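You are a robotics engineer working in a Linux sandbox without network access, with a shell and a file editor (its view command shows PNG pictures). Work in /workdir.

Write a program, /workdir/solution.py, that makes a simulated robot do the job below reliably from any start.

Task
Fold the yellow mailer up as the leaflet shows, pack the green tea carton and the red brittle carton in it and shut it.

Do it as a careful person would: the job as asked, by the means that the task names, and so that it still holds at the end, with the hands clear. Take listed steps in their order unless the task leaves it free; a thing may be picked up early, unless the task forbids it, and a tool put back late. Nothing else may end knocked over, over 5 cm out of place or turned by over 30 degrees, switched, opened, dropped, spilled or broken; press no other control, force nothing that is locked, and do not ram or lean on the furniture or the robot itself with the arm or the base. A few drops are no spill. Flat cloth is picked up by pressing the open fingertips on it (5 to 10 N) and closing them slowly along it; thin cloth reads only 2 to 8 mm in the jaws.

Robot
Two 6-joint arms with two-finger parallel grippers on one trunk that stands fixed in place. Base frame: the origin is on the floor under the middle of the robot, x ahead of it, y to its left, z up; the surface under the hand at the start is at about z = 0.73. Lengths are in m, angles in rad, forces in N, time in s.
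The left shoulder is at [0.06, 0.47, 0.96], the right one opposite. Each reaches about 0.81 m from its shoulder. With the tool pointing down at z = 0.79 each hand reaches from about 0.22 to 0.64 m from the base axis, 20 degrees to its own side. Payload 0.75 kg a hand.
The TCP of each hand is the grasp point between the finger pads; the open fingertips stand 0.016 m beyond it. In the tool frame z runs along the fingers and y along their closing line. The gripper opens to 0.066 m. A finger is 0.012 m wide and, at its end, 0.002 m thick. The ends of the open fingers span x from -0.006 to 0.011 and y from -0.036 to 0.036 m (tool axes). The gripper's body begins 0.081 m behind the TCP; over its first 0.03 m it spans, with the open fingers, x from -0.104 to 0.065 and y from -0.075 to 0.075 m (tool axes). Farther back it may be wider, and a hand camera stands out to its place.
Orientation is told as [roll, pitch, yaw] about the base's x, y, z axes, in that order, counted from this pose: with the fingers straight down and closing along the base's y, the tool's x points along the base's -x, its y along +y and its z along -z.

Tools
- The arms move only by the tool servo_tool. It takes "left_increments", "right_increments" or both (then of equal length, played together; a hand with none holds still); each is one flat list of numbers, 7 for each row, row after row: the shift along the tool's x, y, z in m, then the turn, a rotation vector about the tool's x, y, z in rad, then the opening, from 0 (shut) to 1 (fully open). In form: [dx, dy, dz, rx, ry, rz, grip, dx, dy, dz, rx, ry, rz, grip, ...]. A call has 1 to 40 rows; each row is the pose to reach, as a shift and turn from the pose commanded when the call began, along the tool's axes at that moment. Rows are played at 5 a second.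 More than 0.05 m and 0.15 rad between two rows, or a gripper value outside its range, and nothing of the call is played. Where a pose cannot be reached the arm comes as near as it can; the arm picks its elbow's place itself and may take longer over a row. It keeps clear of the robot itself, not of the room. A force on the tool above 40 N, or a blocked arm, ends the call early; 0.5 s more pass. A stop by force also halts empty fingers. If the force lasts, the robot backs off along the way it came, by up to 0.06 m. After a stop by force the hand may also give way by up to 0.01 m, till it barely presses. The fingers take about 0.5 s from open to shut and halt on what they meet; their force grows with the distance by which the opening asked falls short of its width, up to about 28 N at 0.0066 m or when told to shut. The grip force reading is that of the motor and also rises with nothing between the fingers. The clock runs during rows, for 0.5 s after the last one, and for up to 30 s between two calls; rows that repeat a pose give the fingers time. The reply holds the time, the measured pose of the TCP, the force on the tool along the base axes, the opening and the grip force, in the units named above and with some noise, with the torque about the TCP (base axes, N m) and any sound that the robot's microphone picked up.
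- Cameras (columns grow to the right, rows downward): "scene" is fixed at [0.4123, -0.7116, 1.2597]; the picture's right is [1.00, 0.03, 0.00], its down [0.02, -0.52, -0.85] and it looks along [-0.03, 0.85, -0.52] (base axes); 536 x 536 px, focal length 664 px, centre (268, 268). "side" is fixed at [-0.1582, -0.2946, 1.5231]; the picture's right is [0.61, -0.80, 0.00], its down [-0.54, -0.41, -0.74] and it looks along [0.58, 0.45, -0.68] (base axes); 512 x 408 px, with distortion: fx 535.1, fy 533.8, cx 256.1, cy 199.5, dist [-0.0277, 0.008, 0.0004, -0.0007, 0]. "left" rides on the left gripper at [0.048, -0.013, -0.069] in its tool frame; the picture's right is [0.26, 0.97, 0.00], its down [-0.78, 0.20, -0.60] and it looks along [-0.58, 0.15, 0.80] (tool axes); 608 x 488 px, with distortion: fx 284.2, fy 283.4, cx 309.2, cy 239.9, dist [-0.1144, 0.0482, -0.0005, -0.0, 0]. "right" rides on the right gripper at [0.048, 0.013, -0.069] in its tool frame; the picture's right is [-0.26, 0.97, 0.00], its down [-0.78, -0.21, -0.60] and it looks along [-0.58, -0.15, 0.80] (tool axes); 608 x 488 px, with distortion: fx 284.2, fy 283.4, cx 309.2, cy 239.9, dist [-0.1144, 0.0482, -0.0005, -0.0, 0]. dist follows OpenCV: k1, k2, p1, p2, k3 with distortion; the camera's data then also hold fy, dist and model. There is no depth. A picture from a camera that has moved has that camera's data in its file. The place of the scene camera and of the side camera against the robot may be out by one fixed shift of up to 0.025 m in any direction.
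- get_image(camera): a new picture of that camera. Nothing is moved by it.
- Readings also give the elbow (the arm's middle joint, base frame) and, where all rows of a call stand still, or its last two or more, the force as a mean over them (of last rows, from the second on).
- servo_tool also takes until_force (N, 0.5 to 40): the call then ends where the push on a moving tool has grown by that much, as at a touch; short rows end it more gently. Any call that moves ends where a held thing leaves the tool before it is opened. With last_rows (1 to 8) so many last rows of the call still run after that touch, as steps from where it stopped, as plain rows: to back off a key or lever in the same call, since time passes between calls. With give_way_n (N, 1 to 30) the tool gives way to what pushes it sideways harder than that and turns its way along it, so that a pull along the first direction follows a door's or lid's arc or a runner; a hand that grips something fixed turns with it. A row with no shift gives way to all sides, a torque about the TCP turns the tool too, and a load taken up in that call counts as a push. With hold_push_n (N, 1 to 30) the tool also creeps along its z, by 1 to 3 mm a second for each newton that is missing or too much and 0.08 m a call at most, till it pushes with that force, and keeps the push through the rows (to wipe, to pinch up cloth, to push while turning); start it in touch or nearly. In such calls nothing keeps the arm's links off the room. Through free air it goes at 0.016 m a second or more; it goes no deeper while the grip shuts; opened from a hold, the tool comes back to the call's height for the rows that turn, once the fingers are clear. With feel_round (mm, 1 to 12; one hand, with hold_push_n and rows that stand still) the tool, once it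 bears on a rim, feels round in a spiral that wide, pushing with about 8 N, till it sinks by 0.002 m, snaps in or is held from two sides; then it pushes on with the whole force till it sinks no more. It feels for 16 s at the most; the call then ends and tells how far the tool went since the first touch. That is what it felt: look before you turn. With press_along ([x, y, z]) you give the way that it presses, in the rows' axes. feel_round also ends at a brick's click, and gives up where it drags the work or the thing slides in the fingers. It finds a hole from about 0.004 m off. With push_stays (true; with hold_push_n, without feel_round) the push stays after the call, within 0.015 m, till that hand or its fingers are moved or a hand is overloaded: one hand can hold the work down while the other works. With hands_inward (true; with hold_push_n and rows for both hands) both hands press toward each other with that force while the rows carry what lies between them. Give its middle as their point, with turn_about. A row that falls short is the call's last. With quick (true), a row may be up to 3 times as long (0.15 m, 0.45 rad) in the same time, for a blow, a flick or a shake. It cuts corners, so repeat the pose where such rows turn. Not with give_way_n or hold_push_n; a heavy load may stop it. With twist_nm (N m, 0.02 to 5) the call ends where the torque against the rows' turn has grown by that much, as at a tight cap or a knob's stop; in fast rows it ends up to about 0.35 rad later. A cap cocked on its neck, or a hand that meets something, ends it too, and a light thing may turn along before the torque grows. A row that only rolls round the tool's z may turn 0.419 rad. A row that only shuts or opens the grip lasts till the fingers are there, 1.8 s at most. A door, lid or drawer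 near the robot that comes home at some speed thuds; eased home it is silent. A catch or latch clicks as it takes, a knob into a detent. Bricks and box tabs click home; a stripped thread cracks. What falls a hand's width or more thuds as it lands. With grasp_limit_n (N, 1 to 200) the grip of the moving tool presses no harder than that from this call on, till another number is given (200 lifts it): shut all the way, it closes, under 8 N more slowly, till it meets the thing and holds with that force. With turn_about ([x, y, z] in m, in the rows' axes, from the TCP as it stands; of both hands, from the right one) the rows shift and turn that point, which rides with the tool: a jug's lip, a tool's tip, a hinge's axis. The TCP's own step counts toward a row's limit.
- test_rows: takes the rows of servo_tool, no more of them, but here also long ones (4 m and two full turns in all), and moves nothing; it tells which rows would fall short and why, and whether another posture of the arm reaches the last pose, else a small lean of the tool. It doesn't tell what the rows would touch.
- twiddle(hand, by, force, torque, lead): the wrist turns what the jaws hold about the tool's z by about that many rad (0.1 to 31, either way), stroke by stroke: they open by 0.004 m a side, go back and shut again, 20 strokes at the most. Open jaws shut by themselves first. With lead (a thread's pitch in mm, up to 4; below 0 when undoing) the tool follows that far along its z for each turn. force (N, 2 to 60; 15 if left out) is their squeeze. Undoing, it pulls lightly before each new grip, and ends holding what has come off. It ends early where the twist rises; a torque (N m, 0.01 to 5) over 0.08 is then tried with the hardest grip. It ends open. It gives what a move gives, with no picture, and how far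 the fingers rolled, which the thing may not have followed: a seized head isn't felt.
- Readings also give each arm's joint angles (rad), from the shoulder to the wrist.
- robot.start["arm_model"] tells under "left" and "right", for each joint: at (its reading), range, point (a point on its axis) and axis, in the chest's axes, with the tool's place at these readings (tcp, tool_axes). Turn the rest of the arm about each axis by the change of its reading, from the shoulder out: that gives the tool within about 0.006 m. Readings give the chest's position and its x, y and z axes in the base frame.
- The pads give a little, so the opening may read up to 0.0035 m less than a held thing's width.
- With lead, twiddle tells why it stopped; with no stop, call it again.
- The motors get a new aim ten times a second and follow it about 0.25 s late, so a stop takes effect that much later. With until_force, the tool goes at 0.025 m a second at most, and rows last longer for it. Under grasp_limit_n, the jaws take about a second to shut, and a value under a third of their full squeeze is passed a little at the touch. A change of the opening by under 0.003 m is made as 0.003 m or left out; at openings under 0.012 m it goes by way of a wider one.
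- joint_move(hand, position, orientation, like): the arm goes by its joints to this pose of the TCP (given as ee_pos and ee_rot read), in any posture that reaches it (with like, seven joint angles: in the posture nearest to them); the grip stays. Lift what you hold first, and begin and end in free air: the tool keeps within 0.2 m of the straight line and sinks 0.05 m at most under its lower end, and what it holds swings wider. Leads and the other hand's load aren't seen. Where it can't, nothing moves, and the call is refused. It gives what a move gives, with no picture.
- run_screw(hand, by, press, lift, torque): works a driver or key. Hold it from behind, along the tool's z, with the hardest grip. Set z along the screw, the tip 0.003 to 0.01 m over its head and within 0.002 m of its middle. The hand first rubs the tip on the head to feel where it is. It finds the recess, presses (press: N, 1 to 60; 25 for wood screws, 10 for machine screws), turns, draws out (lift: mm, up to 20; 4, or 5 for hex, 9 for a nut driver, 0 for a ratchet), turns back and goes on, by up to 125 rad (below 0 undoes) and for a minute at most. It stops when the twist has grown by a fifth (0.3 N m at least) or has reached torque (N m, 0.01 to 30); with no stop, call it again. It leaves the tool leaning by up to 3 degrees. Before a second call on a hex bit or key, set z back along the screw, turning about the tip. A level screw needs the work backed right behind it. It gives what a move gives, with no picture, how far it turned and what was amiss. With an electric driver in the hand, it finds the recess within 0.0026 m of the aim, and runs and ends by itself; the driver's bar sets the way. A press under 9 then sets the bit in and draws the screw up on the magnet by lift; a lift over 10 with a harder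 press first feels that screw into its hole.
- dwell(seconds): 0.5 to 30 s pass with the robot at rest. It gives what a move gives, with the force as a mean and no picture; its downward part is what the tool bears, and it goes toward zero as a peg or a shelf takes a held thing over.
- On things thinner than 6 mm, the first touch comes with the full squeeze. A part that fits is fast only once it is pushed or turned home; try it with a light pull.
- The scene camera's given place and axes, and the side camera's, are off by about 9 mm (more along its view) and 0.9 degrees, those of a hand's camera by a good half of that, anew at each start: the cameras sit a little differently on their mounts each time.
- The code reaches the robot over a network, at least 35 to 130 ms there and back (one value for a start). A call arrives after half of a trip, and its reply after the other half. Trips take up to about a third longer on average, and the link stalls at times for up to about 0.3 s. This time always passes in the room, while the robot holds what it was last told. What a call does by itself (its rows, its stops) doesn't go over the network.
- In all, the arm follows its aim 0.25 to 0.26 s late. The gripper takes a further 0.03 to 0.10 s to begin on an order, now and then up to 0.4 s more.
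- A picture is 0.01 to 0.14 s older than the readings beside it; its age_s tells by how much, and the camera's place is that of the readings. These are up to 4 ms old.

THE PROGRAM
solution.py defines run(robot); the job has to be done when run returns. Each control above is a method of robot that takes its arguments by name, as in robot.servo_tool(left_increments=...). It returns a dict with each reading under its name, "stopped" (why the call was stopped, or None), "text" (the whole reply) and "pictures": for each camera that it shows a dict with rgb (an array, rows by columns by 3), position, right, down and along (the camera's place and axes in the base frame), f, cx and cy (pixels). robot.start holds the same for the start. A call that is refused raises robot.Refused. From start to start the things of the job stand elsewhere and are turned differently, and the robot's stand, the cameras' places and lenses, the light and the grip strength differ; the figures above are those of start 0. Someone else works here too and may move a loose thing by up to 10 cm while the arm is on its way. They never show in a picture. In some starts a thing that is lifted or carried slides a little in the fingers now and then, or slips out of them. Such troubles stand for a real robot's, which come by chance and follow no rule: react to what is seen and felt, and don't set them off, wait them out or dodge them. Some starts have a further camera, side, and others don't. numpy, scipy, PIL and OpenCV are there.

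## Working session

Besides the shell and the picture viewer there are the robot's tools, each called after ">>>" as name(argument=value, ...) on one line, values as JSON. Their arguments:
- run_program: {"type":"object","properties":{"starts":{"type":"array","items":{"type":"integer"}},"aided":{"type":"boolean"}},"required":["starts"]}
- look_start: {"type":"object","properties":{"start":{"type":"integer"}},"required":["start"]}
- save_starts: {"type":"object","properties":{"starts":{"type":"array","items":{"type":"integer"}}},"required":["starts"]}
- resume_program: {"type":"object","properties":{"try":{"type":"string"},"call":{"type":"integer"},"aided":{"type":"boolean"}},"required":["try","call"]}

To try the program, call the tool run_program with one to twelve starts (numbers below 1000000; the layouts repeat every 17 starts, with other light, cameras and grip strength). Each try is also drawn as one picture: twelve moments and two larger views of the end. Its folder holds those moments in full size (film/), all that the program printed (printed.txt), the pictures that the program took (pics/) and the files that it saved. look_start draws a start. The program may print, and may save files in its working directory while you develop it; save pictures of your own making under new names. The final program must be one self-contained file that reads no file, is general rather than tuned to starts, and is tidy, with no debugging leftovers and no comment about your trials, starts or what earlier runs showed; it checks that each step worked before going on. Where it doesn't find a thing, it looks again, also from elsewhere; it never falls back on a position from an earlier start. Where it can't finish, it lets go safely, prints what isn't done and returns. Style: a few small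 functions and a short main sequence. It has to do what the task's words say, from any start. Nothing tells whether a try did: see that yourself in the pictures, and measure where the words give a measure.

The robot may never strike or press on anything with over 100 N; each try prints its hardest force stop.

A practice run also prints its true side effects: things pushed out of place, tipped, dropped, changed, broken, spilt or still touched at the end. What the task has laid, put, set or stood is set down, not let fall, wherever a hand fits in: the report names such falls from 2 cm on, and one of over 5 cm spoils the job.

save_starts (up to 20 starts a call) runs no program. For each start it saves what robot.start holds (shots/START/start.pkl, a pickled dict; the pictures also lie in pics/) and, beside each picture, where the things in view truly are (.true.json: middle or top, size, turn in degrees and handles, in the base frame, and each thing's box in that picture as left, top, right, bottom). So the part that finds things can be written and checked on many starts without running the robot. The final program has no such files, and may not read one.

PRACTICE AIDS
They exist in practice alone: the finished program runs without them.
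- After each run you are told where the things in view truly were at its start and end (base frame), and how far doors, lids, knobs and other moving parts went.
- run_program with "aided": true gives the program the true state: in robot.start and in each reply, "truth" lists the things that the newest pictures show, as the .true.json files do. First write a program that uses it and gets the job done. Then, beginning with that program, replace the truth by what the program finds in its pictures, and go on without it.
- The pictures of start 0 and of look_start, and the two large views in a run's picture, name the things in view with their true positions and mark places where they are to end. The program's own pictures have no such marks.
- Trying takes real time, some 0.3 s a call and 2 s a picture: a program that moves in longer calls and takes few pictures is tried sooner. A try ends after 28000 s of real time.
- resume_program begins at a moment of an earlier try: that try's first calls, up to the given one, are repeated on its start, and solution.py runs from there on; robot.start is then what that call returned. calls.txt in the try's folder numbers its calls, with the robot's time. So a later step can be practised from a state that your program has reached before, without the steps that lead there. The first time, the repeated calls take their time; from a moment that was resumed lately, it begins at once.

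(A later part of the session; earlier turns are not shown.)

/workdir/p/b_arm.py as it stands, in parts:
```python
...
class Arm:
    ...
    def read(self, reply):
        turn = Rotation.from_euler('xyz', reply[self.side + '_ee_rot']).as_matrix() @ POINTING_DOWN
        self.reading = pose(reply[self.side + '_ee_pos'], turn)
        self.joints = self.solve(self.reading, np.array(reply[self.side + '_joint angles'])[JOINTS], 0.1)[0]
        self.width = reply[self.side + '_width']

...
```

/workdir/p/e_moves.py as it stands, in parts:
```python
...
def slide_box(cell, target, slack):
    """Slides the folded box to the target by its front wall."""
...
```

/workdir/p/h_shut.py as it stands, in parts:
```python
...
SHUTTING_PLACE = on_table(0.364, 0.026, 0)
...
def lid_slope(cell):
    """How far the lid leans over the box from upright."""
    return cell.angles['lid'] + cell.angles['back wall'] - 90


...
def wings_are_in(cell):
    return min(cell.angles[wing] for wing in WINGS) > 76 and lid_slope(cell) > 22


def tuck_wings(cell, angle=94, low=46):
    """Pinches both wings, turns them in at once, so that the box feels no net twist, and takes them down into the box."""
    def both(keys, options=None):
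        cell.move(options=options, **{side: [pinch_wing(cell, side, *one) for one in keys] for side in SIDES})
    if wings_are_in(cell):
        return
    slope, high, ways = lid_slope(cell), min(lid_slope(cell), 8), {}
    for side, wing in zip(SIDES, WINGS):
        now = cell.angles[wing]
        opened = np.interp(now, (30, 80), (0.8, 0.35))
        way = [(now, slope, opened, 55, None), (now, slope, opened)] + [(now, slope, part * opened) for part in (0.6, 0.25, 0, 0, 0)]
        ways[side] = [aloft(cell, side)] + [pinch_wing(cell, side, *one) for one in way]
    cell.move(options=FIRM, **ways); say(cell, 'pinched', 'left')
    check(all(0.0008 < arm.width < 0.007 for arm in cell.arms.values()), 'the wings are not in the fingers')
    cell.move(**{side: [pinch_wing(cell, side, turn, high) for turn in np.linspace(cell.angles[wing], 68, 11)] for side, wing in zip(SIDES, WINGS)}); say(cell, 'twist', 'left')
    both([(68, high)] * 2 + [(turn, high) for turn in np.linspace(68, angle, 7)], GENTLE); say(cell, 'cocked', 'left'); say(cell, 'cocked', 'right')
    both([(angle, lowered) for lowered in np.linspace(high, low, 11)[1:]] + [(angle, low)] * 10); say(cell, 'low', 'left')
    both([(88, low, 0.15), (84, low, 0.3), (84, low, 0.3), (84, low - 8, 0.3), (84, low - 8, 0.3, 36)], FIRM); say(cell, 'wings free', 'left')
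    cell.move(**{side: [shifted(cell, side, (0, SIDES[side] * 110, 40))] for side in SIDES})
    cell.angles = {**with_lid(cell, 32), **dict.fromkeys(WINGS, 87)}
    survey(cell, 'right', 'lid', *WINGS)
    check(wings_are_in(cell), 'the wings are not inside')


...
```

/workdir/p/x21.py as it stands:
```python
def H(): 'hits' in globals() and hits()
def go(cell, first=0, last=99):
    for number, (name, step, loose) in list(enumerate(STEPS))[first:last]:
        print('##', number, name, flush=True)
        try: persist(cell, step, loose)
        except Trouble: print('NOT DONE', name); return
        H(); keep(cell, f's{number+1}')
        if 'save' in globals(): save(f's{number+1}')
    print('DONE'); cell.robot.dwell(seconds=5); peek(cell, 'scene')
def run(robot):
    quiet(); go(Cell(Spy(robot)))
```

```bash
cd /workdir && cat rep.py && ls -la v/*.rep && nproc && free -g && sed -n 1,200p sim.py | head -230
```

```text
"replica harness: python3 rep.py experiment.py 'code'"
import sim, sys, glob
for f in sorted(glob.glob('/workdir/p/[a-w]_*.py')) + ['/workdir/p/dev.py', sys.argv[1]]: exec(compile(open(f).read(), f, 'exec'))
def new(n=9, **k):
    global r, cell
    r = sim.Robot(n, **k); cell = Cell(Spy(r)); use_truth(cell); return cell
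def save(name): pickle.dump((r.dump(), {h: a.__dict__ for h, a in cell.arms.items()}, {k: v for k, v in cell.__dict__.items() if k not in ('robot', 'arms')}), open(f'/workdir/v/{name}.rep', 'wb'))
def load(name, **k):
    new(place=(.38, .12, 0), **k); x, arms, d = pickle.load(open(f'/workdir/v/{name}.rep', 'rb')); r.load(x); cell.__dict__.update(d); cell.robot.note(r.start)
    for h in arms: cell.arms[h].__dict__.update(arms[h])
    return cell
def put(name, x, y, yaw, z=0):
    r.d.joint(name).qpos[:] = [x, y, .74+z, np.cos(np.radians(yaw/2)), 0, 0, np.sin(np.radians(yaw/2))]; r.d.joint(name).qvel[:] = 0
def parked(): put('red brittle carton', .56, -.13, 0); put('green tea carton', .4, .56, 0)
def setup(place=(.367, .09, 0), latch=(), k={}, packed=False, **ang):
    new(place=place, **k); r.d.joint('base').qpos[:] = r.m.qpos0[:7]; r.d.qvel[:] = 0; r.d.qpos[r.ci] = 0; r.rest[:] = 0; parked(); full = {short(n): n for n in CREASES}
    for h in latch:
        for n, a in (('outer wall', 90), ('wall top', 90), ('inner wall', 90), ('front ear', 90), ('back ear', 90)): ang.setdefault(short(h + ' ' + n), a)
        r.d.eq_active[r.m.equality(h + ' tab').id] = 1
    for k, a in ang.items():
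        i = r.names.index(full[k]); r.d.qpos[r.ci[i]] = np.radians(a); r.rest[:, i] = np.radians(a)
    if packed: put('green tea carton', place[0] - .005, place[1], 90, .003); put('red brittle carton', place[0] - .005, place[1], 90, .021)
    r.step(.5); cell.robot.note(r.reply()); use_truth(cell); r.hits = {}
sheet = dict(n=250)
def hits(every=False):
    H = {}
    for k, v in r.hits.items():
        k = '/'.join(short(n) if n in PANELS else n.replace('left ', 'l.').replace('right ', 'r.').replace('finger-1', 'f').replace('finger1', 'f') for n in k.split('/')); H[k] = max(H.get(k, -99), v)
    if H: print("   HITS", ' '.join(f'{k} {v:.0f}' if v >= 0 else f'{k} ~{-v:.0f}mm' for k, v in H.items()))
    r.hits = {}
try: exec(sys.argv[2])
finally:
    if r.frames: r.sheet(**sheet)
    else: cv2.imwrite('/workdir/v/s.png', np.zeros((8, 8, 3), 'u1'))
    hits()
-rw-r--r-- 1 agent agent 9323 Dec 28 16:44 v/both.rep
-rw-r--r-- 1 agent agent 9244 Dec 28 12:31 v/bw0.rep
-rw-r--r-- 1 agent agent 9334 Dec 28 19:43 v/creased.rep
-rw-r--r-- 1 agent agent 9323 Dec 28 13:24 v/ears.rep
-rw-r--r-- 1 agent agent 9244 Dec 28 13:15 v/front.rep
-rw-r--r-- 1 agent agent 8897 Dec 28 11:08 v/held.rep
-rw-r--r-- 1 agent agent 9323 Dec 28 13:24 v/left.rep
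-rw-r--r-- 1 agent agent 8897 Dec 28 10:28 v/lid.rep
-rw-r--r-- 1 agent agent 9323 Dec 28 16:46 v/packed.rep
-rw-r--r-- 1 agent agent 9334 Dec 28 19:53 v/placed.rep
-rw-r--r-- 1 agent agent 9334 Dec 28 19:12 v/pushed.rep
-rw-r--r-- 1 agent agent 9244 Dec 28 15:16 v/raised.rep
-rw-r--r-- 1 agent agent 9323 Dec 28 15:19 v/rears.rep
-rw-r--r-- 1 agent agent 9323 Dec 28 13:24 v/rraised.rep
-rw-r--r-- 1 agent agent 9432 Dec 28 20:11 v/s1.rep
-rw-r--r-- 1 agent agent 9432 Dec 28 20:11 v/s2.rep
-rw-r--r-- 1 agent agent 9432 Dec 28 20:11 v/s3.rep
-rw-r--r-- 1 agent agent 9592 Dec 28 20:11 v/s4.rep
-rw-r--r-- 1 agent agent 9592 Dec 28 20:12 v/s5.rep
-rw-r--r-- 1 agent agent 9592 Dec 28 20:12 v/s6.rep
-rw-r--r-- 1 agent agent 9255 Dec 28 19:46 v/tuck.rep
-rw-r--r-- 1 agent agent 9244 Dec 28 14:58 v/walls.rep
-rw-r--r-- 1 agent agent 9334 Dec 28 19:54 v/wings.rep
2
               total        used        free      shared  buff/cache   available
Mem:               3           0           3           0           0           3
Swap:              0           0           0
"Own rough replica of the cell, for designing motions."
import sys, pickle, numpy as np, mujoco, cv2
sys.path.insert(0, '/workdir/src')
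from kin import *
from geo import start as load_start, truth as load_truth
from mont import mont
LID = 'lid'; TH = 2.6; cardmu = 0.45; LEAF = 0.61
def rect(x0, x1, y0, y1): return [(x0, y0), (x1, y0), (x1, y1), (x0, y1)]
def sym(P): return P + [(x, -y) for x, y in P]
PAN = {'base': (None, None, None, 0, rect(-56.5, 56.5, -93.2, 93.2)),
       'front wall': ('base', (-56.5, 0), (0, 1, 0), 180, rect(-121, -56.5, -90, 90)),
       'back wall': ('base', (56.5, 0), (0, -1, 0), 180, rect(56.5, 121.5, -90, 90)),
       'lid': ('back wall', (121.5, 0), (0, -1, 0), 164, rect(121.5, 231.4, -82, 82)),
       'tuck flap': ('lid', (231.4, 0), (0, -1, 0), 155, sym([(231.4, 77.5), (269, 77.5), (279.5, 74.7), (287.2, 67), (290, 56.5)]))}
for side, s in (('left', 1), ('right', -1)):
    f = lambda P, m=1: [(m*x, s*y) for x, y in P]; ear = [(60, 90), (60, 138), (63, 142), (104, 142), (117, 117), (119, 90)]
    PAN[side+' front ear'] = ('front wall', (0, s*90), (s, 0, 0), 59, f(ear, -1))
    PAN[side+' back ear'] = ('back wall', (0, s*90), (s, 0, 0), 59, f(ear))
    PAN[side+' outer wall'] = ('base', (0, s*93.2), (s, 0, 0), 113, f(rect(-57.5, 57.5, 93.2, 158.3)))
    PAN[side+' wall top'] = (side+' outer wall', (0, s*158.3), (s, 0, 0), 108, f(rect(-53.8, 53.8, 158.3, 165)))
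    PAN[side+' inner wall'] = (side+' wall top', (0, s*165), (s, 0, 0), 108, f([(-53.8, 165), (53.8, 165), (51, 228.4), (-51, 228.4)]))
    PAN[side+' lid wing'] = ('lid', (0, s*82), (s, 0, 0), 99, f([(124.6, 82), (127.5, 95), (134.6, 108), (147.8, 122), (170, 138), (205, 138), (224, 83)]))
KP = np.array([100, 265, 227, 40, 80, 20.]); FR = np.array([.006, .011, .007, .003, .002, .004]); BI = np.array([0, -.007, .002, 0, 0, 0])
S = lambda v: ' '.join(f'{x:.6g}' for x in np.ravel(v))
def quat(R): return np.roll(Rot.from_matrix(R).as_quat(), 1)
FINGER = [(x, y, 16-h) for x, y, h in [(-1.7, 0, 0), (8.7, 0, 0), (-1.7, 2, 0), (8.7, 2, 0), (-28, 4.6, 60), (28.5, 4.6, 58), (-26, 24, 52), (26, 24, 52), (-28, 25.5, 62), (28.5, 25.5, 62),
          (-20, 6, 82), (20, 6, 82), (-20, 25.5, 82), (20, 25.5, 82), (-20, 6, 97), (20, 6, 97), (-20, 25.5, 97), (20, 25.5, 97)]]
MUGS = [.29,.31,.30,.29,.28,.25,.228,.285,.32,.32,.33,.31,.30,.31,.24,.30,.31]
def build(st, th, kc, mu, M=None, MUG=-.228):
    A = []; W = []; ACT = []; EQ = []; EX = []
    def panel(n):
        par, o, ax, L, P = PAN[n]; V = [(x, y, z) for x, y in P for z in (0, TH)]
        A.append(f'<mesh name="{n}" vertex="{S(np.array(V)/1000)}"/>'); k = kc*L/1000*57.3
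        if par: j = f'<joint name="{n}" pos="{S(np.r_[o, TH/2]/1000)}" axis="{S(ax)}" stiffness="{3*k}" damping="{k*0.03}" armature="2e-5" frictionloss="1e-6" solreffriction="0.004 1" solimpfriction="0.999 0.9999 0.001" range="{-.1 if n == LID else -1.5} {1.92 if "inner" in n else 3.02}"/>'; pq = ''
        else: j = '<freejoint name="base"/>'; pq = f'pos="{S(M[:3, 3])}" quat="{S(quat(M[:3, :3]))}"'
        return f'<body name="{n}" {pq}>{j}<geom name="{n}" type="mesh" mesh="{n}" density="173" friction="{cardmu}" rgba="0.9 0.72 0.2 1"/>' + ''.join(panel(c) for c in PAN if PAN[c][0] == n) + '</body>'
    W.append(panel('base'))
    for side, s in (('left', 1), ('right', -1)):
        EX += [(side+' outer wall', side+' inner wall')]
        EQ.append(f'<connect name="{side} tab" site1="{side} tab" site2="{side} slot" active="false" solref="0.01 1"/>')
        W[0] = W[0].replace(f'<geom name="{side} inner wall"', f'<site name="{side} tab" pos="0 {s*.2284} .0013"/><geom name="{side} tabs" type="box" pos="0 {s*.2295} .0013" size=".04 .0015 .0013" mass="0" contype="8" conaffinity="0" friction=".45" rgba="0.9 0.72 0.2 1"/><geom name="{side} inner wall"').replace('<geom name="base"', f'<site name="{side} slot" pos="0 {s*.0865} .003"/><geom name="base"')
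    W[0] = W[0].replace('<geom name="base"', '<geom name="slots" type="box" pos="0 0 -.0024" size=".05 .0843 .005" mass="0" contype="0" conaffinity="8" friction=".45" rgba="0.9 0.72 0.2 1"/><geom name="base"')
    for n, size, m, col in (('green tea carton', (.0525, .022, .0095), .045, '0.1 0.5 0.3'), ('red brittle carton', (.055, .021, .0085), .075, '0.7 0.1 0.1')):
        t = th[n]; W.append(f'<body name="{n}" pos="{S([*t["centre"][:2], .73+size[2]])}" quat="{S(quat(exp([0, 0, np.radians(t["yaw"])])))}"><freejoint name="{n}"/><geom name="{n}" type="box" size="{S(size)}" mass="{m}" friction="0.38" rgba="{col} 1"/></body>')
    for f in (1, -1):
        A.append(f'<mesh name="finger{f}" vertex="{S((np.array(FINGER)+[0, .5, 0])*[1, f, 1]/1000)}"/>')
        A.append(f'<mesh name="pad{f}" vertex="{S(np.array([(x, y*f, 16-h) for x, h in ((-1.2, 1), (8.2, 1), (-16, 40), (19, 40)) for y in (0, 1.8)])/1000)}"/>')
    for h in ('left', 'right'):
        k = Kin(st, h); x = ''; ct = 2 if h == 'left' else 4; col = '0.35 0.35 0.5 1' if h == 'left' else '0.5 0.35 0.35 1'
        G = lambda n, t: f'<geom name="{h} {n}" {t} rgba="{col}" friction="{mu}" priority="1" mass="0.02" contype="{ct}" conaffinity="{7-ct}"/>'
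        cap = lambda n, a, b, r: G(n, f'type="capsule" fromto="{S(a)} {S(b)}" size="{r}"')
        box = lambda n, x0, x1, y0, y1, h0, h1: G(n, f'type="box" pos="{S(np.array([x0+x1, y0+y1, 32-h0-h1])/2000)}" size="{S(np.array([x1-x0, y1-y0, h1-h0])/2000)}"')
        for i in range(6):
            x += f'<body name="{h}{i}" gravcomp="1"><inertial pos="{S(k.pt[min(i+1, 5)])}" mass="{[.8, .6, .3, .3, .15, .3][i]}" diaginertia=".001 .001 .001"/><joint name="{h}{i}" pos="{S(k.pt[i])}" axis="{S(k.ax[i])}" ref="{k.at[i]}" frictionloss="{FR[i]*KP[i]}" damping="{KP[i]*0.09}" armature="{KP[i]*0.002}" solreffriction="0.004 1" solimpfriction="0.99 0.999 0.001"/>'
            ACT.append(f'<position name="{h}{i}" joint="{h}{i}" kp="{KP[i]}"/>')
            if i == 1: x += cap('upper', k.pt[1], k.pt[2], .03)
            if i == 3: x += cap('fore', k.pt[2], k.pt[4], .03)
        sy = -13 if h == 'left' else 13
        x += f'<body name="{h} tool" pos="{S(k.T0[:3, 3])}" quat="{S(quat(k.T0[:3, :3]))}" gravcomp="1">' + box('rail', -28, 28, -75, 75, 97, 115) + box('motor', -35, 15, -20, 20, 115, 200) + box('block', -112, -35, -22, 22, 113, 155) + box('cam', 28, 65, sy-12, sy+12, 85, 110)
        for f in (1, -1): x += f'<body name="{h} f{f}" gravcomp="1"><joint name="{h} f{f}" type="slide" axis="0 {f} 0" range="0 0.033" damping="30" armature="0.3"/>' + G(f'finger{f}', f'type="mesh" mesh="finger{f}"') + G(f'p finger{f}', f'type="mesh" mesh="pad{f}"').replace(f'friction="{mu}"', 'friction="1.2"') + '</body>'
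        EQ.append(f'<joint joint1="{h} f1" joint2="{h} f-1" solref="0.004 1" solimp="0.99 0.999 0.001"/>'); EX.append((f'{h} f1', f'{h} f-1'))
        ACT.append(f'<position name="{h} grip" joint="{h} f1" kp="17000" forcerange="-56 56"/>')
        W.append(x + '</body>'*7)
    return f'''<mujoco><compiler angle="radian"/><option timestep="0.002" integrator="implicitfast" cone="elliptic" impratio="20" noslip_iterations="3"/>
<default><geom solref="0.004 1" solimp="0.98 0.995 0.001"/></default><asset>{"".join(A)}</asset>
<worldbody><geom name="table" type="plane" pos="0 0 0.73" size="2 2 .1" friction="0.38" rgba="0.45 0.3 0.22 1"/><geom name="shelf" type="box" pos="0.02 0 0.815" size="0.14 0.6 0.018" rgba=".3 .3 .3 1"/><body pos="{LEAF} 0.135 0.73" euler="0 0 0.1"><body euler="0 0.44 0"><geom name="leaflet" type="box" pos="0.003 0 0.16" size="0.003 0.19 0.16" rgba=".5 .5 .5 1"/></body></body><body><geom name="tray" type="box" pos="0.4 {MUG-.07} 0.738" size="0.22 0.11 0.008" rgba=".5 .5 .5 1"/><geom name="mugs" type="box" pos="0.38 {MUG-.065} 0.77" size="0.12 0.065 0.04" rgba=".5 .5 .5 1"/></body>{"".join(W)}</worldbody>
<contact>{"".join(f'<exclude body1="{a}" body2="{b}"/>' for a, b in EX)}</contact><equality>{"".join(EQ)}</equality><actuator>{"".join(ACT)}</actuator></mujoco>'''
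class Refused(Exception): pass
class Robot:
    Refused = Refused
    def __init__(s, n=9, kc=0.03, mu=.25, yld=23.5, place=None, keep=0.56):
        s.keep = keep
        st = load_start(n); th = load_truth(n); t = th['yellow mailer']; s.yld = np.radians(yld)
        mug = -.228 if place else -MUGS[n % 17]
        global LEAF; LEAF = .61 if place else max(.61, t['centre'][0] + .31)
        place = place or (*t['centre'][:2], t['yaw']+90)
        s.m = m = mujoco.MjModel.from_xml_string(build(st, th, kc, mu, pose([*place[:2], .73], exp([0, 0, np.radians(place[2])])), mug)); s.d = d = mujoco.MjData(m)
        s.kin = {h: Kin(st, h) for h in ('left', 'right')}; s.names = [n for n in PAN if n != 'base']
        s.ci = np.array([m.joint(n).qposadr[0] for n in s.names]); s.qi = {h: np.array([m.joint(f'{h}{i}').qposadr[0] for i in range(6)]) for h in s.kin}
        s.ai = {h: m.actuator(h+'0').id for h in s.kin}; s.cmd = {}; s.aim = {}; s.f = {}; s.g = {}; s.gf = {}
        for h, k in s.kin.items():
            s.aim[h] = k.at.copy(); s.f[h] = k.at.copy(); s.cmd[h] = k.T0; s.g[h] = 1.; s.gf[h] = 1.
            d.joint(h+' f1').qpos = d.joint(h+' f-1').qpos = .033
        s.rest = np.zeros((2, len(s.ci))); s.frames = []; s.every = None; s.hits = {}; s.views = [(-150, 35), (-90, 5), (180, 10)]; s.calls = 0
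        N = [m.geom(i).name for i in range(m.ngeom)]; arm = lambda n: n.split()[-1] in ('upper', 'fore', 'rail', 'motor', 'block', 'cam', 'finger1', 'finger-1')
        s.pairs = [(a, b) for a in range(m.ngeom) for b in range(m.ngeom) if arm(N[a]) and (not arm(N[b]) and N[b] != 'slots' and ('finger' not in N[a] or N[b] in ('shelf', 'leaflet', 'tray', 'mugs')) and 'upper' not in N[a] or arm(N[b]) and N[a][0] == 'l' and N[b][0] == 'r')]
        s.step(0.3); s.start = dict(st, **s.reply())
    def step(s, dt):
        m, d = s.m, s.d
        for _ in range(round(dt/0.01)):
            for h in s.kin:
                s.f[h] += (s.aim[h]-s.f[h])*0.08; d.ctrl[s.ai[h]:s.ai[h]+6] = s.f[h]-BI
                s.gf[h] += np.clip(s.g[h]-s.gf[h], -.02, .02); d.ctrl[s.ai[h]+6] = s.gf[h]*.033 - (.003 if s.gf[h] < 1e-6 else 0)
            q = d.qpos[s.ci]; a = np.abs(q); fast = np.sign(q)*np.clip(s.keep*(a-.21), 0, 9); slow = np.sign(q)*np.clip(s.keep*1.17*(a-.21), 0, 9)
            R = s.rest[0]; R = np.where(q > 0, np.maximum(R, fast), np.minimum(R, np.where(fast < 0, fast, R))); R = R + np.where(q > 0, np.maximum(slow-R, 0), 0)*0.01/3.5; R = np.minimum(R, q+s.yld*1.2)
            s.rest = np.array([R, np.clip(s.rest[1], q-.0105, q+.0105)]); band = np.clip(.14*(R-.8), 0, .11); m.qpos_spring[s.ci] = (s.rest[0]-band+2*s.rest[1])/3; J = [m.joint(n).id for n in s.names] if not hasattr(s, 'J') else s.J; s.J = J; m.dof_frictionloss[m.jnt_dofadr[J]] = np.abs(band)*m.jnt_stiffness[J]/3+1e-7
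            mujoco.mj_step(m, d, 5)
            for h in s.kin:
                e = m.equality(h+' tab').id
                if not d.eq_active[e] and np.linalg.norm(d.site(h+' tab').xpos-d.site(h+' slot').xpos) < .0015: d.eq_active[e] = 1; s.heard = 'heard: click, click'
        f = np.zeros(6)
        for i, (a, b) in enumerate(d.contact.geom):
            na, nb = m.geom(a).name, m.geom(b).name; arm = [n.split()[-1] in ('upper', 'fore', 'rail', 'motor', 'block', 'cam', 'finger1', 'finger-1') for n in (na, nb)]
            if any(arm): mujoco.mj_contactForce(m, d, i, f); key = f'{na}/{nb}'; s.hits[key] = max(s.hits.get(key, 0), f[0], 0)
        for a, b in s.pairs:
            if np.linalg.norm(d.geom_xpos[a]-d.geom_xpos[b]) < m.geom_rbound[a]+m.geom_rbound[b]+.012 or b == 0:
                x = mujoco.mj_geomDistance(m, d, a, b, .012, None)
                if 0 < x < .012: key = f'{m.geom(a).name}/{m.geom(b).name}'; s.hits[key] = max(s.hits.get(key, -99), -x*1000)
        if s.every and d.time >= s.next: s.snap(); s.next = d.time + s.every - 1e-6
    def film(s, every): s.every = every; s.next = s.d.time
    def snap(s): s.frames.append((s.d.time, s.d.qpos.copy()))
    def T(s, n): b = s.d.body(n); return pose(b.xpos, b.xmat.reshape(3, 3))
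    def angles(s): return dict(zip(s.names, np.degrees(s.d.qpos[s.ci])))
    def reply(s):
        d = s.d; r = dict(t=d.time, stopped=None, text=s.__dict__.pop('heard', ''))
        for h, k in s.kin.items():
            q = d.qpos[s.qi[h]]; T = k.fk(q); r[h+'_ee_pos'] = T[:3, 3]; r[h+'_ee_rot'] = to_rpy(T[:3, :3]); r[h+'_joint angles'] = np.insert(q, 2, 0)
            r[h+'_width'] = float(2*d.joint(h+' f1').qpos[0]); r[h+'_finger_force'] = abs(d.actuator(h+' grip').force[0])/2
            r[h+'_contact_force'] = (-np.linalg.pinv(k.jac(q).T) @ (KP*(s.f[h]-BI-q)))[:3].round(1)
        def ent(n, name, c):
            T = s.T(n); return dict(name=name, centre=(T @ np.r_[c, 1])[:3], yaw=np.degrees(np.arctan2(T[1, 0], T[0, 0])), tilt=np.degrees(np.arccos(min(1, T[2, 2]))))
        r['truth'] = [ent('base', 'yellow mailer', [0, 0, .0013])] + [ent(n, n, [0, 0, 0]) for n in ('green tea carton', 'red brittle carton')]
        r['truth'][0]['yaw'] -= 90
        r['truth'] += [dict(name='yellow mailer '+n, now=a) for n, a in s.angles().items()]
        return r
    def servo_tool(s, left_increments=None, right_increments=None, grasp_limit_n=None, **kw):
        R = {h: np.reshape(r, (-1, 7)) for h, r in (('left', left_increments), ('right', right_increments)) if r is not None}; s.calls += 1
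        for h, r in R.items():
            if len(r) > 40: raise Refused('rows')
            P = [np.eye(4)] + [pose(x[:3], exp(x[3:6])) for x in r]
            for a, b in zip(P, P[1:]):
                e = diff(a, b); roll = np.linalg.norm((inv(a) @ b)[:2, 2]) < 1e-4 and np.linalg.norm(e[:3]) < 1e-4
                if np.linalg.norm(e[:3]) > .05 or np.linalg.norm(e[3:]) > (.419 if roll else .15): raise Refused(f'step {e}')
            if grasp_limit_n: s.m.actuator(h+' grip').forcerange = np.array([-2, 2])*min(28, grasp_limit_n)
        C = dict(s.cmd)
        for i in range(len(next(iter(R.values())))):
            Q = {}
            for h, r in R.items():
                s.cmd[h] = C[h] @ pose(r[i, :3], exp(r[i, 3:6])); Q[h], e = s.kin[h].ik(s.cmd[h], s.aim[h]); s.g[h] = r[i, 6]
                if e > 1e-3: print('   SHORT', h, i, e)
            for w in (.5, 1):
                for h in R: s.aim[h] = s.aim[h] + (Q[h]-s.aim[h])*w
                s.step(.1)
        for _ in range(6): s.step(.1)
        return s.reply()
    def dwell(s, seconds): s.step(seconds); return s.reply()
    def get_image(s, camera):
        p = dict(s.start['pictures'][camera]); C = pose(p['position'], Rot.from_matrix(np.array([p['right'], p['down'], p['along']]).T).as_matrix())
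        if camera in s.kin: C = s.T(camera+' tool') @ inv(s.kin[camera].T0) @ C
        H, W = p['rgb'].shape[:2]; k = 2 if camera in s.kin else 1
        if camera not in _R:
            uv = (np.mgrid[:H//k, :W//k][::-1].reshape(2, -1).T+.5)*k-.5
            xy = cv2.undistortPoints(uv[:, None], np.array([[p['f'], 0, p['cx']], [0, p.get('fy', p['f']), p['cy']], [0, 0, 1.]]), np.array(p.get('dist', [0.]*5), float))[:, 0]
            _R[camera] = np.c_[xy, np.ones(len(xy))]
        rays = _R[camera] @ C[:3, :3].T; o = C[:3, 3]; m, d = s.m, s.d
        Z = np.where(rays[:, 2] < -1e-3, (.73-o[2])/np.minimum(rays[:, 2], -1e-3), 99); im = np.where((Z < 99)[:, None], [[95., 62, 44]], [[120., 120, 120]]); rn = rays/np.linalg.norm(rays, axis=1)[:, None]
        for g in range(1, m.ngeom):
            if m.geom(g).name in (camera+' cam', 'slots') or m.geom(g).name.split()[-1] in ('fore', 'upper') and camera in s.kin and m.geom(g).name.startswith(camera): continue
            V = hull(m, g)[0] @ d.geom_xmat[g].reshape(3, 3).T + d.geom_xpos[g]; c = V.mean(0)-o; rad = np.linalg.norm(V-V.mean(0), axis=1).max(); dist = np.linalg.norm(c)
            ix = np.arange(len(rays)) if dist <= rad else np.flatnonzero(rn @ c > np.sqrt(dist**2-rad**2))
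            if not len(ix): continue
            E = np.unique(ConvexHull(V).equations.round(6), axis=0); den = rays[ix] @ E[:, :3].T; t = -(E[:, :3] @ o + E[:, 3])/(den+1e-15)
            tin = np.where(den < 0, t, -9); face = tin.argmax(1); tin = tin.max(1); hit = (tin < np.where(den > 0, t, 99).min(1)) & (tin > 0) & (tin < Z[ix])
            col = m.geom_rgba[g, :3]*200 if m.geom_rgba[g, 0] > .6 or m.geom_rgba[g, 0] < .2 else np.full(3, 45.)
            Z[ix[hit]] = tin[hit]; im[ix[hit]] = col*(0.62+0.33*(E[face[hit], :3] @ [-.35, -.45, .8]))[:, None]
        p.update(rgb=cv2.resize(np.uint8(im).reshape(H//k, W//k, 3), (W, H)), position=C[:3, 3], right=C[:3, 0], down=C[:3, 1], along=C[:3, 2]); s.last = p['rgb']
        return dict(s.reply(), pictures={camera: p})
    def dump(s):
        return pickle.dumps((s.d.qpos.copy(), s.d.qvel.copy(), s.d.time, s.d.eq_active.copy(), s.rest, s.m.actuator_forcerange.copy(), s.cmd, s.aim, s.f, s.g, s.gf))
    def load(s, x):
        s.d.qpos[:], s.d.qvel[:], s.d.time, s.d.eq_active[:], s.rest, s.m.actuator_forcerange[:], s.cmd, s.aim, s.f, s.g, s.gf = pickle.loads(x); mujoco.mj_forward(s.m, s.d); s.start = dict(s.start, **s.reply())
    def render(s, qpos, az, el, n=300, span=0.26, centre=(0, 0, 0.09)):
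        m = s.m; d = mujoco.MjData(m); d.qpos[:] = qpos; mujoco.mj_kinematics(m, d); az, el = np.radians([az, el])
        u = np.array([np.cos(az)*np.cos(el), np.sin(az)*np.cos(el), np.sin(el)]); r = np.array([-np.sin(az), np.cos(az), 0]); up = np.cross(u, r)
        c = d.body('base').xpos*[1, 1, 0] + [0, 0, .73] + centre; Z = np.full((n, n), -9.); im = np.full((n, n, 3), (60, 75, 105), 'u1'); ID = np.zeros((n, n), int); k = 0
        Y, X = np.mgrid[:n, :n]
        for g in range(2, m.ngeom):
            if m.geom(g).name in ('leaflet', 'tray', 'mugs', 'slots'): continue
            V, F = hull(m, g); P = (V @ d.geom_xmat[g].reshape(3, 3).T + d.geom_xpos[g] - c) @ np.c_[r, -up, u]*(n/2/span) + [n/2, n/2, 0]
            for f in F:
                p = P[f]; nn = np.cross(p[1]-p[0], p[2]-p[0]); nn /= np.linalg.norm(nn)+1e-12
                if nn[2] > -1e-3: continue
                x0, y0 = np.clip(p[:, :2].min(0), 0, n).astype(int); x1, y1 = np.clip(p[:, :2].max(0)+2, 0, n).astype(int)
                if x1 <= x0 or y1 <= y0: continue
                mk = np.zeros((y1-y0, x1-x0), 'u1'); cv2.fillConvexPoly(mk, ((p[:, :2]-[x0, y0])*16).astype('i4'), 1, shift=4); sl = np.s_[y0:y1, x0:x1]
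                z = np.clip(p[0, 2] - (nn[0]*(X[sl]-p[0, 0]) + nn[1]*(Y[sl]-p[0, 1]))/nn[2], p[:, 2].min(), p[:, 2].max())/1000; w = (mk > 0) & (z > Z[sl])
                Z[sl][w] = z[w]; ID[sl][w] = g; im[sl][w] = 255*m.geom_rgba[g, 2::-1]*(0.55+0.45*abs(nn @ [.35, .55, .76]))
        im[(ID != np.roll(ID, 1, 0)) | (ID != np.roll(ID, 1, 1))] //= 2
        return im
    def sheet(s, out='v/s.png', views=None, cols=6, n=300, k=12, **kw):
        fr = s.frames if len(s.frames) <= k else [s.frames[i] for i in np.linspace(0, len(s.frames)-1, k).astype(int)]; views = views or s.views; ims = []; lab = []
        for a in range(0, len(fr), cols):
            for v in views:
                row = fr[a:a+cols]; ims += [s.render(q, *v, n=n, **kw) for t, q in row] + [np.zeros((n, n, 3), 'u1')]*(cols-len(row)); lab += [f'{t:.1f}' for t, q in row] + ['']*(cols-len(row))
        cv2.imwrite('/workdir/'+out, mont(ims, cols, 1, lab))
_H = {}; _R = {}
from scipy.spatial import ConvexHull
def hull(m, g):
    from scipy.spatial import ConvexHull
    if g not in _H:
```

```bash
cd /workdir && (timeout 560 python3 rep.py p/x21.py "load('s6', mu=.25); go(cell, 6, 8)" > /tmp/a.txt 2>&1 & timeout 560 python3 rep.py p/x21.py "setup((.377,.12,0), ('left','right'), dict(mu=.25), FW=88, BW=86); cell.clicks=0; go(cell, 8)" > /tmp/b.txt 2>&1; wait); cut -c1-220 /tmp/a.txt | tail -50; echo ======; cut -c1-220 /tmp/b.txt | tail -90
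```

```text
52 t280 slid err 1,-1,-1 w-1 F 1,0,-7 | 364,121 1 | LFE 52 LBE 70
53 t282 squeeze err -1,-3,0 w-2 F -1,0,-6 | 364,120 1 | lid -0.0 LBE 72 LIW 40
55 t285 slid err 1,-1,-1 w-1 F 1,0,-7 | 365,120 1 | LBE 69
56 t287 squeeze err 0,-3,0 w-2 F -1,0,-6 | 364,120 1 | LBE 72
58 t290 slid err 1,-1,-1 w-1 F 1,0,-7 | 365,120 1 | LBE 69
59 t292 squeeze err 0,-3,0 w-2 F -1,0,-6 | 365,119 1 | LBE 66
61 t295 slid err 1,-1,-1 w-1 F 1,0,-7 | 365,119 1 | LFE 49 LBE 69
62 t297 out err -1,-1,0 w26 F 0,1,-9 | 365,119 1 | FW 76 lid 4.6 LFE 62 LBE 64
Trouble: the left tabs have not clicked home.
62 t297 TROUBLE  | 365,119 1 | 
74   SEE 46 0.39 357,115,-5 moved -16,-2,-6 vs 1,-1,0 FW 86(76) BW 77 LFE 57(67) LBE 65(72) LOW 38 LWT 57(36) LIW 16(39)
75 t315 pinch err 2,1,3 w2 F 0,-2,7 | 360,116 -5 | FW 89 BW 76 lid 9.6 LFE 84 LBE 72 LOW 40
81   SEE 40 0.39 374,120,0 moved -3,0,0 vs 1,-3,0 BW 74 LFE 57(80) LBE 65(72) LWT 54(36) LIW 17(39)
82 t324 back held err 1,0,0 w2 F 14,9,3 | 376,123 -0 | FW 85 BW 87 lid 6.7 LFE 79 LBE 81 RLW -3.6
85 t337 squeeze err 28,-40,53 w-2 F -1,-1,45 | 387,113 -2 | FW 92 TF -2.1 LFE 148 LBE 87 LOW 70 LWT 55 LIW 63 RLW 1.1
87 t341 slid err 28,-41,50 w-1 F 5,-7,38 | 384,126 -8 | LWT 48 LIW 69 RBE -8.0 RLW -3.8
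88 t342 squeeze err 9,-14,17 w-2 F -3,4,16 | 367,121 0 | FW 87 lid -0.2 LFE 78 LBE 85 LOW 31 LWT 38 LIW 40 RBE -0.2 RLW -1.2
90 t346 slid err 11,-8,13 w-1 F 4,0,7 | 365,122 1 | lid -3.1 LFE 72 LBE 74 LOW 16
91 t347 squeeze err 5,-6,9 w-2 F -3,5,9 | 365,122 1 | FW 80 LFE 61 LOW 23
93 t351 slid err 2,-3,1 w-1 F 3,-2,-6 | 365,122 1 | LFE 52 LBE 68 LOW 17 LIW 43
94 t352 squeeze err 0,-3,1 w-2 F 0,0,-6 | 365,122 1 | FW 78 lid -0.8 LIW 40
96 t356 slid err 1,-2,0 w-1 F 1,1,-7 | 365,122 1 | LFE 50
97 t357 squeeze err 0,-3,0 w-2 F 0,0,-6 | 364,121 0 | LBE 65
99 t361 slid err 0,-2,0 w-1 F 1,1,-7 | 365,121 0 | 
100 t362 squeeze err 0,-3,0 w-2 F 0,0,-6 | 366,120 0 | LBE 68
102 t366 slid err 0,-2,0 w-1 F 0,1,-7 | 366,120 0 | LFE 47
103 t368 out err -1,-1,0 w26 F 0,1,-9 | 367,119 0 | lid 5.3 LFE 60 LBE 64 LOW 15
Trouble: the left tabs have not clicked home.
103 t368 TROUBLE  | 367,119 0 | 
115   SEE 43 0.38 356,113,-8 moved -18,-7,-8 vs 1,-1,0 FW 91(76) BW 77 LFE 44(65) LBE 67(72) LOW 34 LWT 57(37) LIW 17(39)
116 t385 pinch err 2,1,3 w2 F 0,-2,7 | 359,114 -8 | FW 89 BW 77 lid 9.4 LFE 70 LBE 72 LOW 12
122   SEE 63 0.44 379,120,1 moved 2,0,1 vs 1,-3,0 FW 80 LFE 44(72) LBE 66(72) LWT 57(37) LIW 19(39)
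123 t395 back held err 1,-1,0 w2 F 15,10,3 | 381,123 1 | FW 82 BW 87 lid 6.8 LBE 79 LOW 32 RLW -3.6
126 t408 squeeze err 35,-16,56 w26 F -13,15,62 | 381,119 1 | FW 77 lid -0.3 LFE 115 LBE 85 LOW 54 LWT 85 LIW 32 RLW -0.1
128 t411 slid err 29,-41,54 w-1 F 3,-5,43 | 388,114 -1 | FW 89 lid 4.7 LFE 155 LOW 68 LWT 57 LIW 60
129 t413 squeeze err 29,-41,54 w-2 F 1,-4,44 | 385,113 -0 tilt 1 | 
131 t416 slid err 26,-45,54 w-1 F 1,-7,43 | 377,108 1 | lid 0.3
132 t418 squeeze err 23,-46,53 w-2 F -2,-4,45 | 372,107 2 | RWT 0.2
134 t421 slid err 25,-47,55 w-1 F 0,-7,45 | 375,99 2 | LFE 153 LWT 60 LIW 57
135 t423 squeeze err 25,-45,55 w-2 F -2,-4,46 | 379,97 2 | FW 87 LFE 150 LOW 66
137 t426 slid err 30,-39,56 w-1 F 0,-2,48 | 389,85 4 | FW 82 lid 6.1 LFE 132 LOW 62 LWT 70 LIW 47 RBE 4.1
138 t428 squeeze err 11,-4,12 w-2 F 2,2,11 | 385,97 1 | lid 4.2 LFE 98 LBE 89 LOW 13 LWT 89 LIW 81 RBE 0.2 RLW -2.7
140 t431 slid err 7,0,3 w-1 F 8,-3,-5 | 385,98 1 | LBE 87 LOW 4.0 LWT 91 LIW 87
141 t433 squeeze err 5,0,3 w-2 F 2,3,-3 | 385,98 1 | FW 80 LFE 96
143 t436 slid err 5,1,1 w-1 F 4,1,-5 | 384,98 1 | 
144 t438 out err 0,0,0 w26 F 1,1,-9 | 384,100 0 | FW 74 LBE 85 LOW 29 LWT 52 LIW 50
Trouble: the left tabs have not clicked home.
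144 t438 TROUBLE  | 384,100 0 | 
NOT DONE fold the left side
   HITS r.cam/mugs ~9mm FW/r.p f 40 FW/r.f 25 l.rail/table ~7mm LBE/l.f 4 l.cam/LFE ~3mm LFE/l.f 16 LIW/l.p f 23 LIW/l.f 92 BW/r.p f 38 RLW/r.p f 14 RBE/r.p f 15 l.block/TF 2 RLW/r.f 1 BW/r.f 7 l.rail/l.tabs ~1mm l.rail/
======
## 8 fetch the red carton
8 t9 gripped err 0,-1,0 w42 F -7,-5,6 | 376,120 -0 | FW 88 BW 86 LFE 90 LBE 90 LOW 90 LWT 90 LIW 90 RFE 90 RBE 90 ROW 90 RWT 90 RIW 90
     red 560,-130,730 0 true 560,-131,738 -0 tilt 0
10 t14 set err -1,-1,0 w42 F -1,-3,11 | 375,120 -0 | 
     red 335,-115,730 90 true 334,-116,738 90 tilt 0
   HITS red brittle carton/r.p f 14
## 9 pack the green carton
12 t22 pinch err 0,-1,0 w2 F 1,1,9 | 377,119 -0 | BW 81
18   SEE 133 0.59 355,62,0 moved 0,2,0 vs 0,1,0 BW 81 LOW 83(89) LIW 86(90) ROW 82(89)
25 t36 gripped err 0,0,0 w44 F 0,2,8 | 354,61 -0 | 
     gre 400,560,730 0 true 400,560,740 -0 tilt 0
27 t44 set err 0,1,0 w44 F -9,10,8 | 353,61 -0 | 
     gre 348,62,733 90 true 347,62,742 90 tilt 0
     in box ('-8,1,3', 90)
36   SEE 155 0.64 352,61,0 moved -3,-1,0 vs 0,0,0 LOW 83(89) LIW 84(90) ROW 89
   HITS FW/l.p f 39 FW/l.f 9 green tea carton/l.p f 15 l.rail/lid ~1mm
## 10 pack the red carton
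43 t58 gripped err -1,0,0 w42 F -2,-1,8 | 351,61 -0 | 
     red 334,-116,730 90 true 334,-116,738 90 tilt 0
45 t64 set err 0,-1,0 w42 F 0,2,8 | 351,61 -0 | 
     red 345,61,752 90 true 344,61,760 90 tilt 0
     in box ('-10,-2,22', 88)
54   SEE 172 0.67 350,61,0 moved -3,0,0 vs 0,0,0 LOW 89 LIW 84(90)
   HITS red brittle carton/r.p f 7 r.rail/lid ~3mm r.rail/TF ~11mm
## 11 fold the tuck flap
55 t74 pinch err -1,-1,0 w2 F 0,1,9 | 349,60 -0 | 
61   SEE 201 0.66 363,28,0 moved -1,2,0 vs 0,0,0 LWT 93(90) LIW 84(90)
63 t87 pinched err -1,-2,4 w1 F -6,5,6 | 386,27 -1 | BW 87 lid 3.6 TF -7.0
64 t92 twist err -2,-1,1 w2 F -11,5,11 | 382,28 -1 | BW 81 lid 8.8 TF 108
65 t98 tuck free err 0,0,0 w40 F 11,-6,-8 | 381,28 -1 | TF 56
70   SEE 173 0.66 381,29,-1 moved 18,1,-1 vs 1,1,0 TF 54 LWT 89 LIW 80(90)
   HITS FW/l.p f 26 FW/l.f 0 lid/r.p f 48 TF/l.p f 39 RLW/r.p f 13 TF/l.f 27 lid/r.f 0 l.rail/LLW ~5mm
## 12 tuck the wings in
71 t108 pinched err -2,-1,-2 w2 F -2,1,5 | 378,21 -5 tilt 3 | lid -0.6 LLW 2.5
Trouble: the wings are not in the fingers.
71 t108 TROUBLE  | 378,21 -5 tilt 3 | 
83   SEE 151 0.63 376,22,-5 moved -6,-7,-4 vs 0,0,0 TF 52(56) LWT 94(90) LIW 79(90) RIW 83(90) RLW -2(1)
84 t128 pinched err 1,7,-3 w1 F -2,5,5 | 377,26 -5 tilt 1 | lid 2.8 RLW -3.2
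85 t133 twist err 1,4,-1 w2 F -8,12,3 | 391,20 -3 tilt 3 | lid 0.8 LLW 67 RLW 70
86 t135 cocked err 2,5,-1 w8 F -5,12,1 | 394,17 -3 tilt 3 | LLW 84 RLW 92
86 t135 cocked err 1,-5,-3 w8 F -9,-16,2 | 394,17 -3 tilt 3 | 
87 t140 low err 3,2,3 w8 F 0,10,14 | 395,17 -5 tilt 6 | BW 91 lid 38 LLW 87 RLW 95
88 t142 wings free err 0,0,0 w20 F 6,-9,-11 | 392,21 -4 | BW 88 lid 18 LLW 54 RLW 58
93   SEE 115 0.65 391,22,-4 moved 16,0,1 vs -1,0,0 BW 87 lid 17 TF 58 LWT 98(90) LIW 79(90) LLW 48 RIW 83(90) RLW 56(53)
Trouble: the wings are not inside.
93 t144 TROUBLE  | 392,21 -4 | LLW 49 RLW 53
105   SEE 202 0.63 391,21,-4 moved 0,0,0 vs -1,0,0 FW 90 LWT 101(90) LIW 80(90) RIW 80(90) RLW 57(53)
106 t164 pinched err 3,3,-1 w2 F -7,8,5 | 395,22 -5 | BW 85 lid 20 RLW 56
107 t167 twist err -1,0,-1 w2 F -7,11,4 | 387,23 -5 | BW 83 lid 16 LLW 69 RLW 66
108 t170 cocked err 2,7,-3 w7 F -6,14,2 | 389,24 -5 | TF 51 LLW 88 RLW 85
108 t170 cocked err 2,-5,0 w8 F -8,-16,5 | 389,24 -5 | 
109 t174 low err 3,9,-2 w7 F -1,13,11 | 394,24 -5 | BW 86 lid 51
110 t177 wings free err 0,0,0 w20 F 6,-9,-10 | 393,23 -4 | lid 41 TF 54
115   SEE 109 0.71 392,23,-4 moved 0,2,-1 vs -1,0,0 FW 84(88) lid 41 LWT 101(90) LIW 80(90) RIW 80(90)
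   HITS LLW/l.p f 42 LLW/l.f 37 RLW/r.f 34 RLW/r.p f 42 TF/r.f 1 TF/l.f 0
## 13 tuck the flap in
Trouble: the left hand cannot reach [0.477 0.048 0.782].
115 t178 TROUBLE  | 393,23 -4 | 
127   SEE 172 0.65 390,25,-3 moved -1,2,1 vs 0,0,0 FW 90 LWT 98(90) LIW 80(90) RIW 79(90)
Trouble: the left hand cannot reach [0.475 0.051 0.782].
127 t193 TROUBLE  | 390,25 -3 | 
139   SEE 176 0.66 389,26,-2 moved -2,1,1 vs 0,0,0 LWT 98(90) LIW 80(90) RIW 78(90)
Trouble: the left hand cannot reach [0.473 0.053 0.782].
139 t203 TROUBLE  | 389,26 -2 | 
151   SEE 163 0.64 387,26,-2 moved -2,1,1 vs 0,0,0 LWT 95(90) LIW 80(90) RIW 78(90)
152 t219 backed err 0,0,0 w-2 F 22,-10,-10 | 386,27 -1 | 
153 t223 bent err -1,4,8 w46 F 7,14,1 | 388,28 -1 | lid 44 TF 112
154 t225 in err -4,4,2 w42 F -2,2,13 | 389,28 -1 | lid 65 TF 110 RLW 87
155 t226 in err -1,4,7 w43 F -2,1,16 | 389,28 -1 | lid 69 TF 108
161   SEE 145 0.67 388,29,-1 moved 1,2,1 vs 1,0,0 FW 80 TF 87(92) LWT 95(90) LIW 80(90) RIW 78(90)
   HITS TF/r.f 6 BW/l.f 4 lid/r.p f 5 lid/r.f 10
## 14 press the lid shut
162 t239 pressed err 9,4,12 w-2 F 2,0,16 | 336,38 4 | FW 81 BW 88 TF 93
168   SEE 183 0.76 330,38,5 moved -59,9,6 vs 0,0,0 lid 69 TF 94 LWT 96(90) LIW 80(90) RIW 79(90)
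Trouble: the lid does not stay shut.
168 t245 TROUBLE  | 330,38 5 | 
180   SEE 169 0.74 323,40,6 moved -7,2,1 vs 1,0,0 LWT 96(90) LIW 80(90) RFE 94(89) RIW 79(90)
182 t266 pressed err -3,1,-2 w-2 F 0,0,10 | 308,42 6 | BW 91 lid 89 TF 90
188   SEE 190 0.69 304,43,6 moved -19,3,0 vs 0,0,0 FW 84(81) TF 86(90) LWT 96(90) LIW 80(90) RFE 94(89) RIW 78(90)
   HITS lid/r.f 17
DONE
190 t272 peek  | 299,43 6 | 
```

```bash
cd /workdir && python3 - <<'E'
import re
s=open('p/h_shut.py').read()
s=s.replace("""    if wings_are_in(cell):
        return
    slope, high""","""    if wings_are_in(cell):
        return
    if lid_slope(cell) < 15:
        slide_box(cell, SHUTTING_PLACE, 0.008)
    slope, high""")
open('p/h_shut.py','w').write(s)
E
./mkp p/x21.py
```

```text
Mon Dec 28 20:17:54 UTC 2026
```

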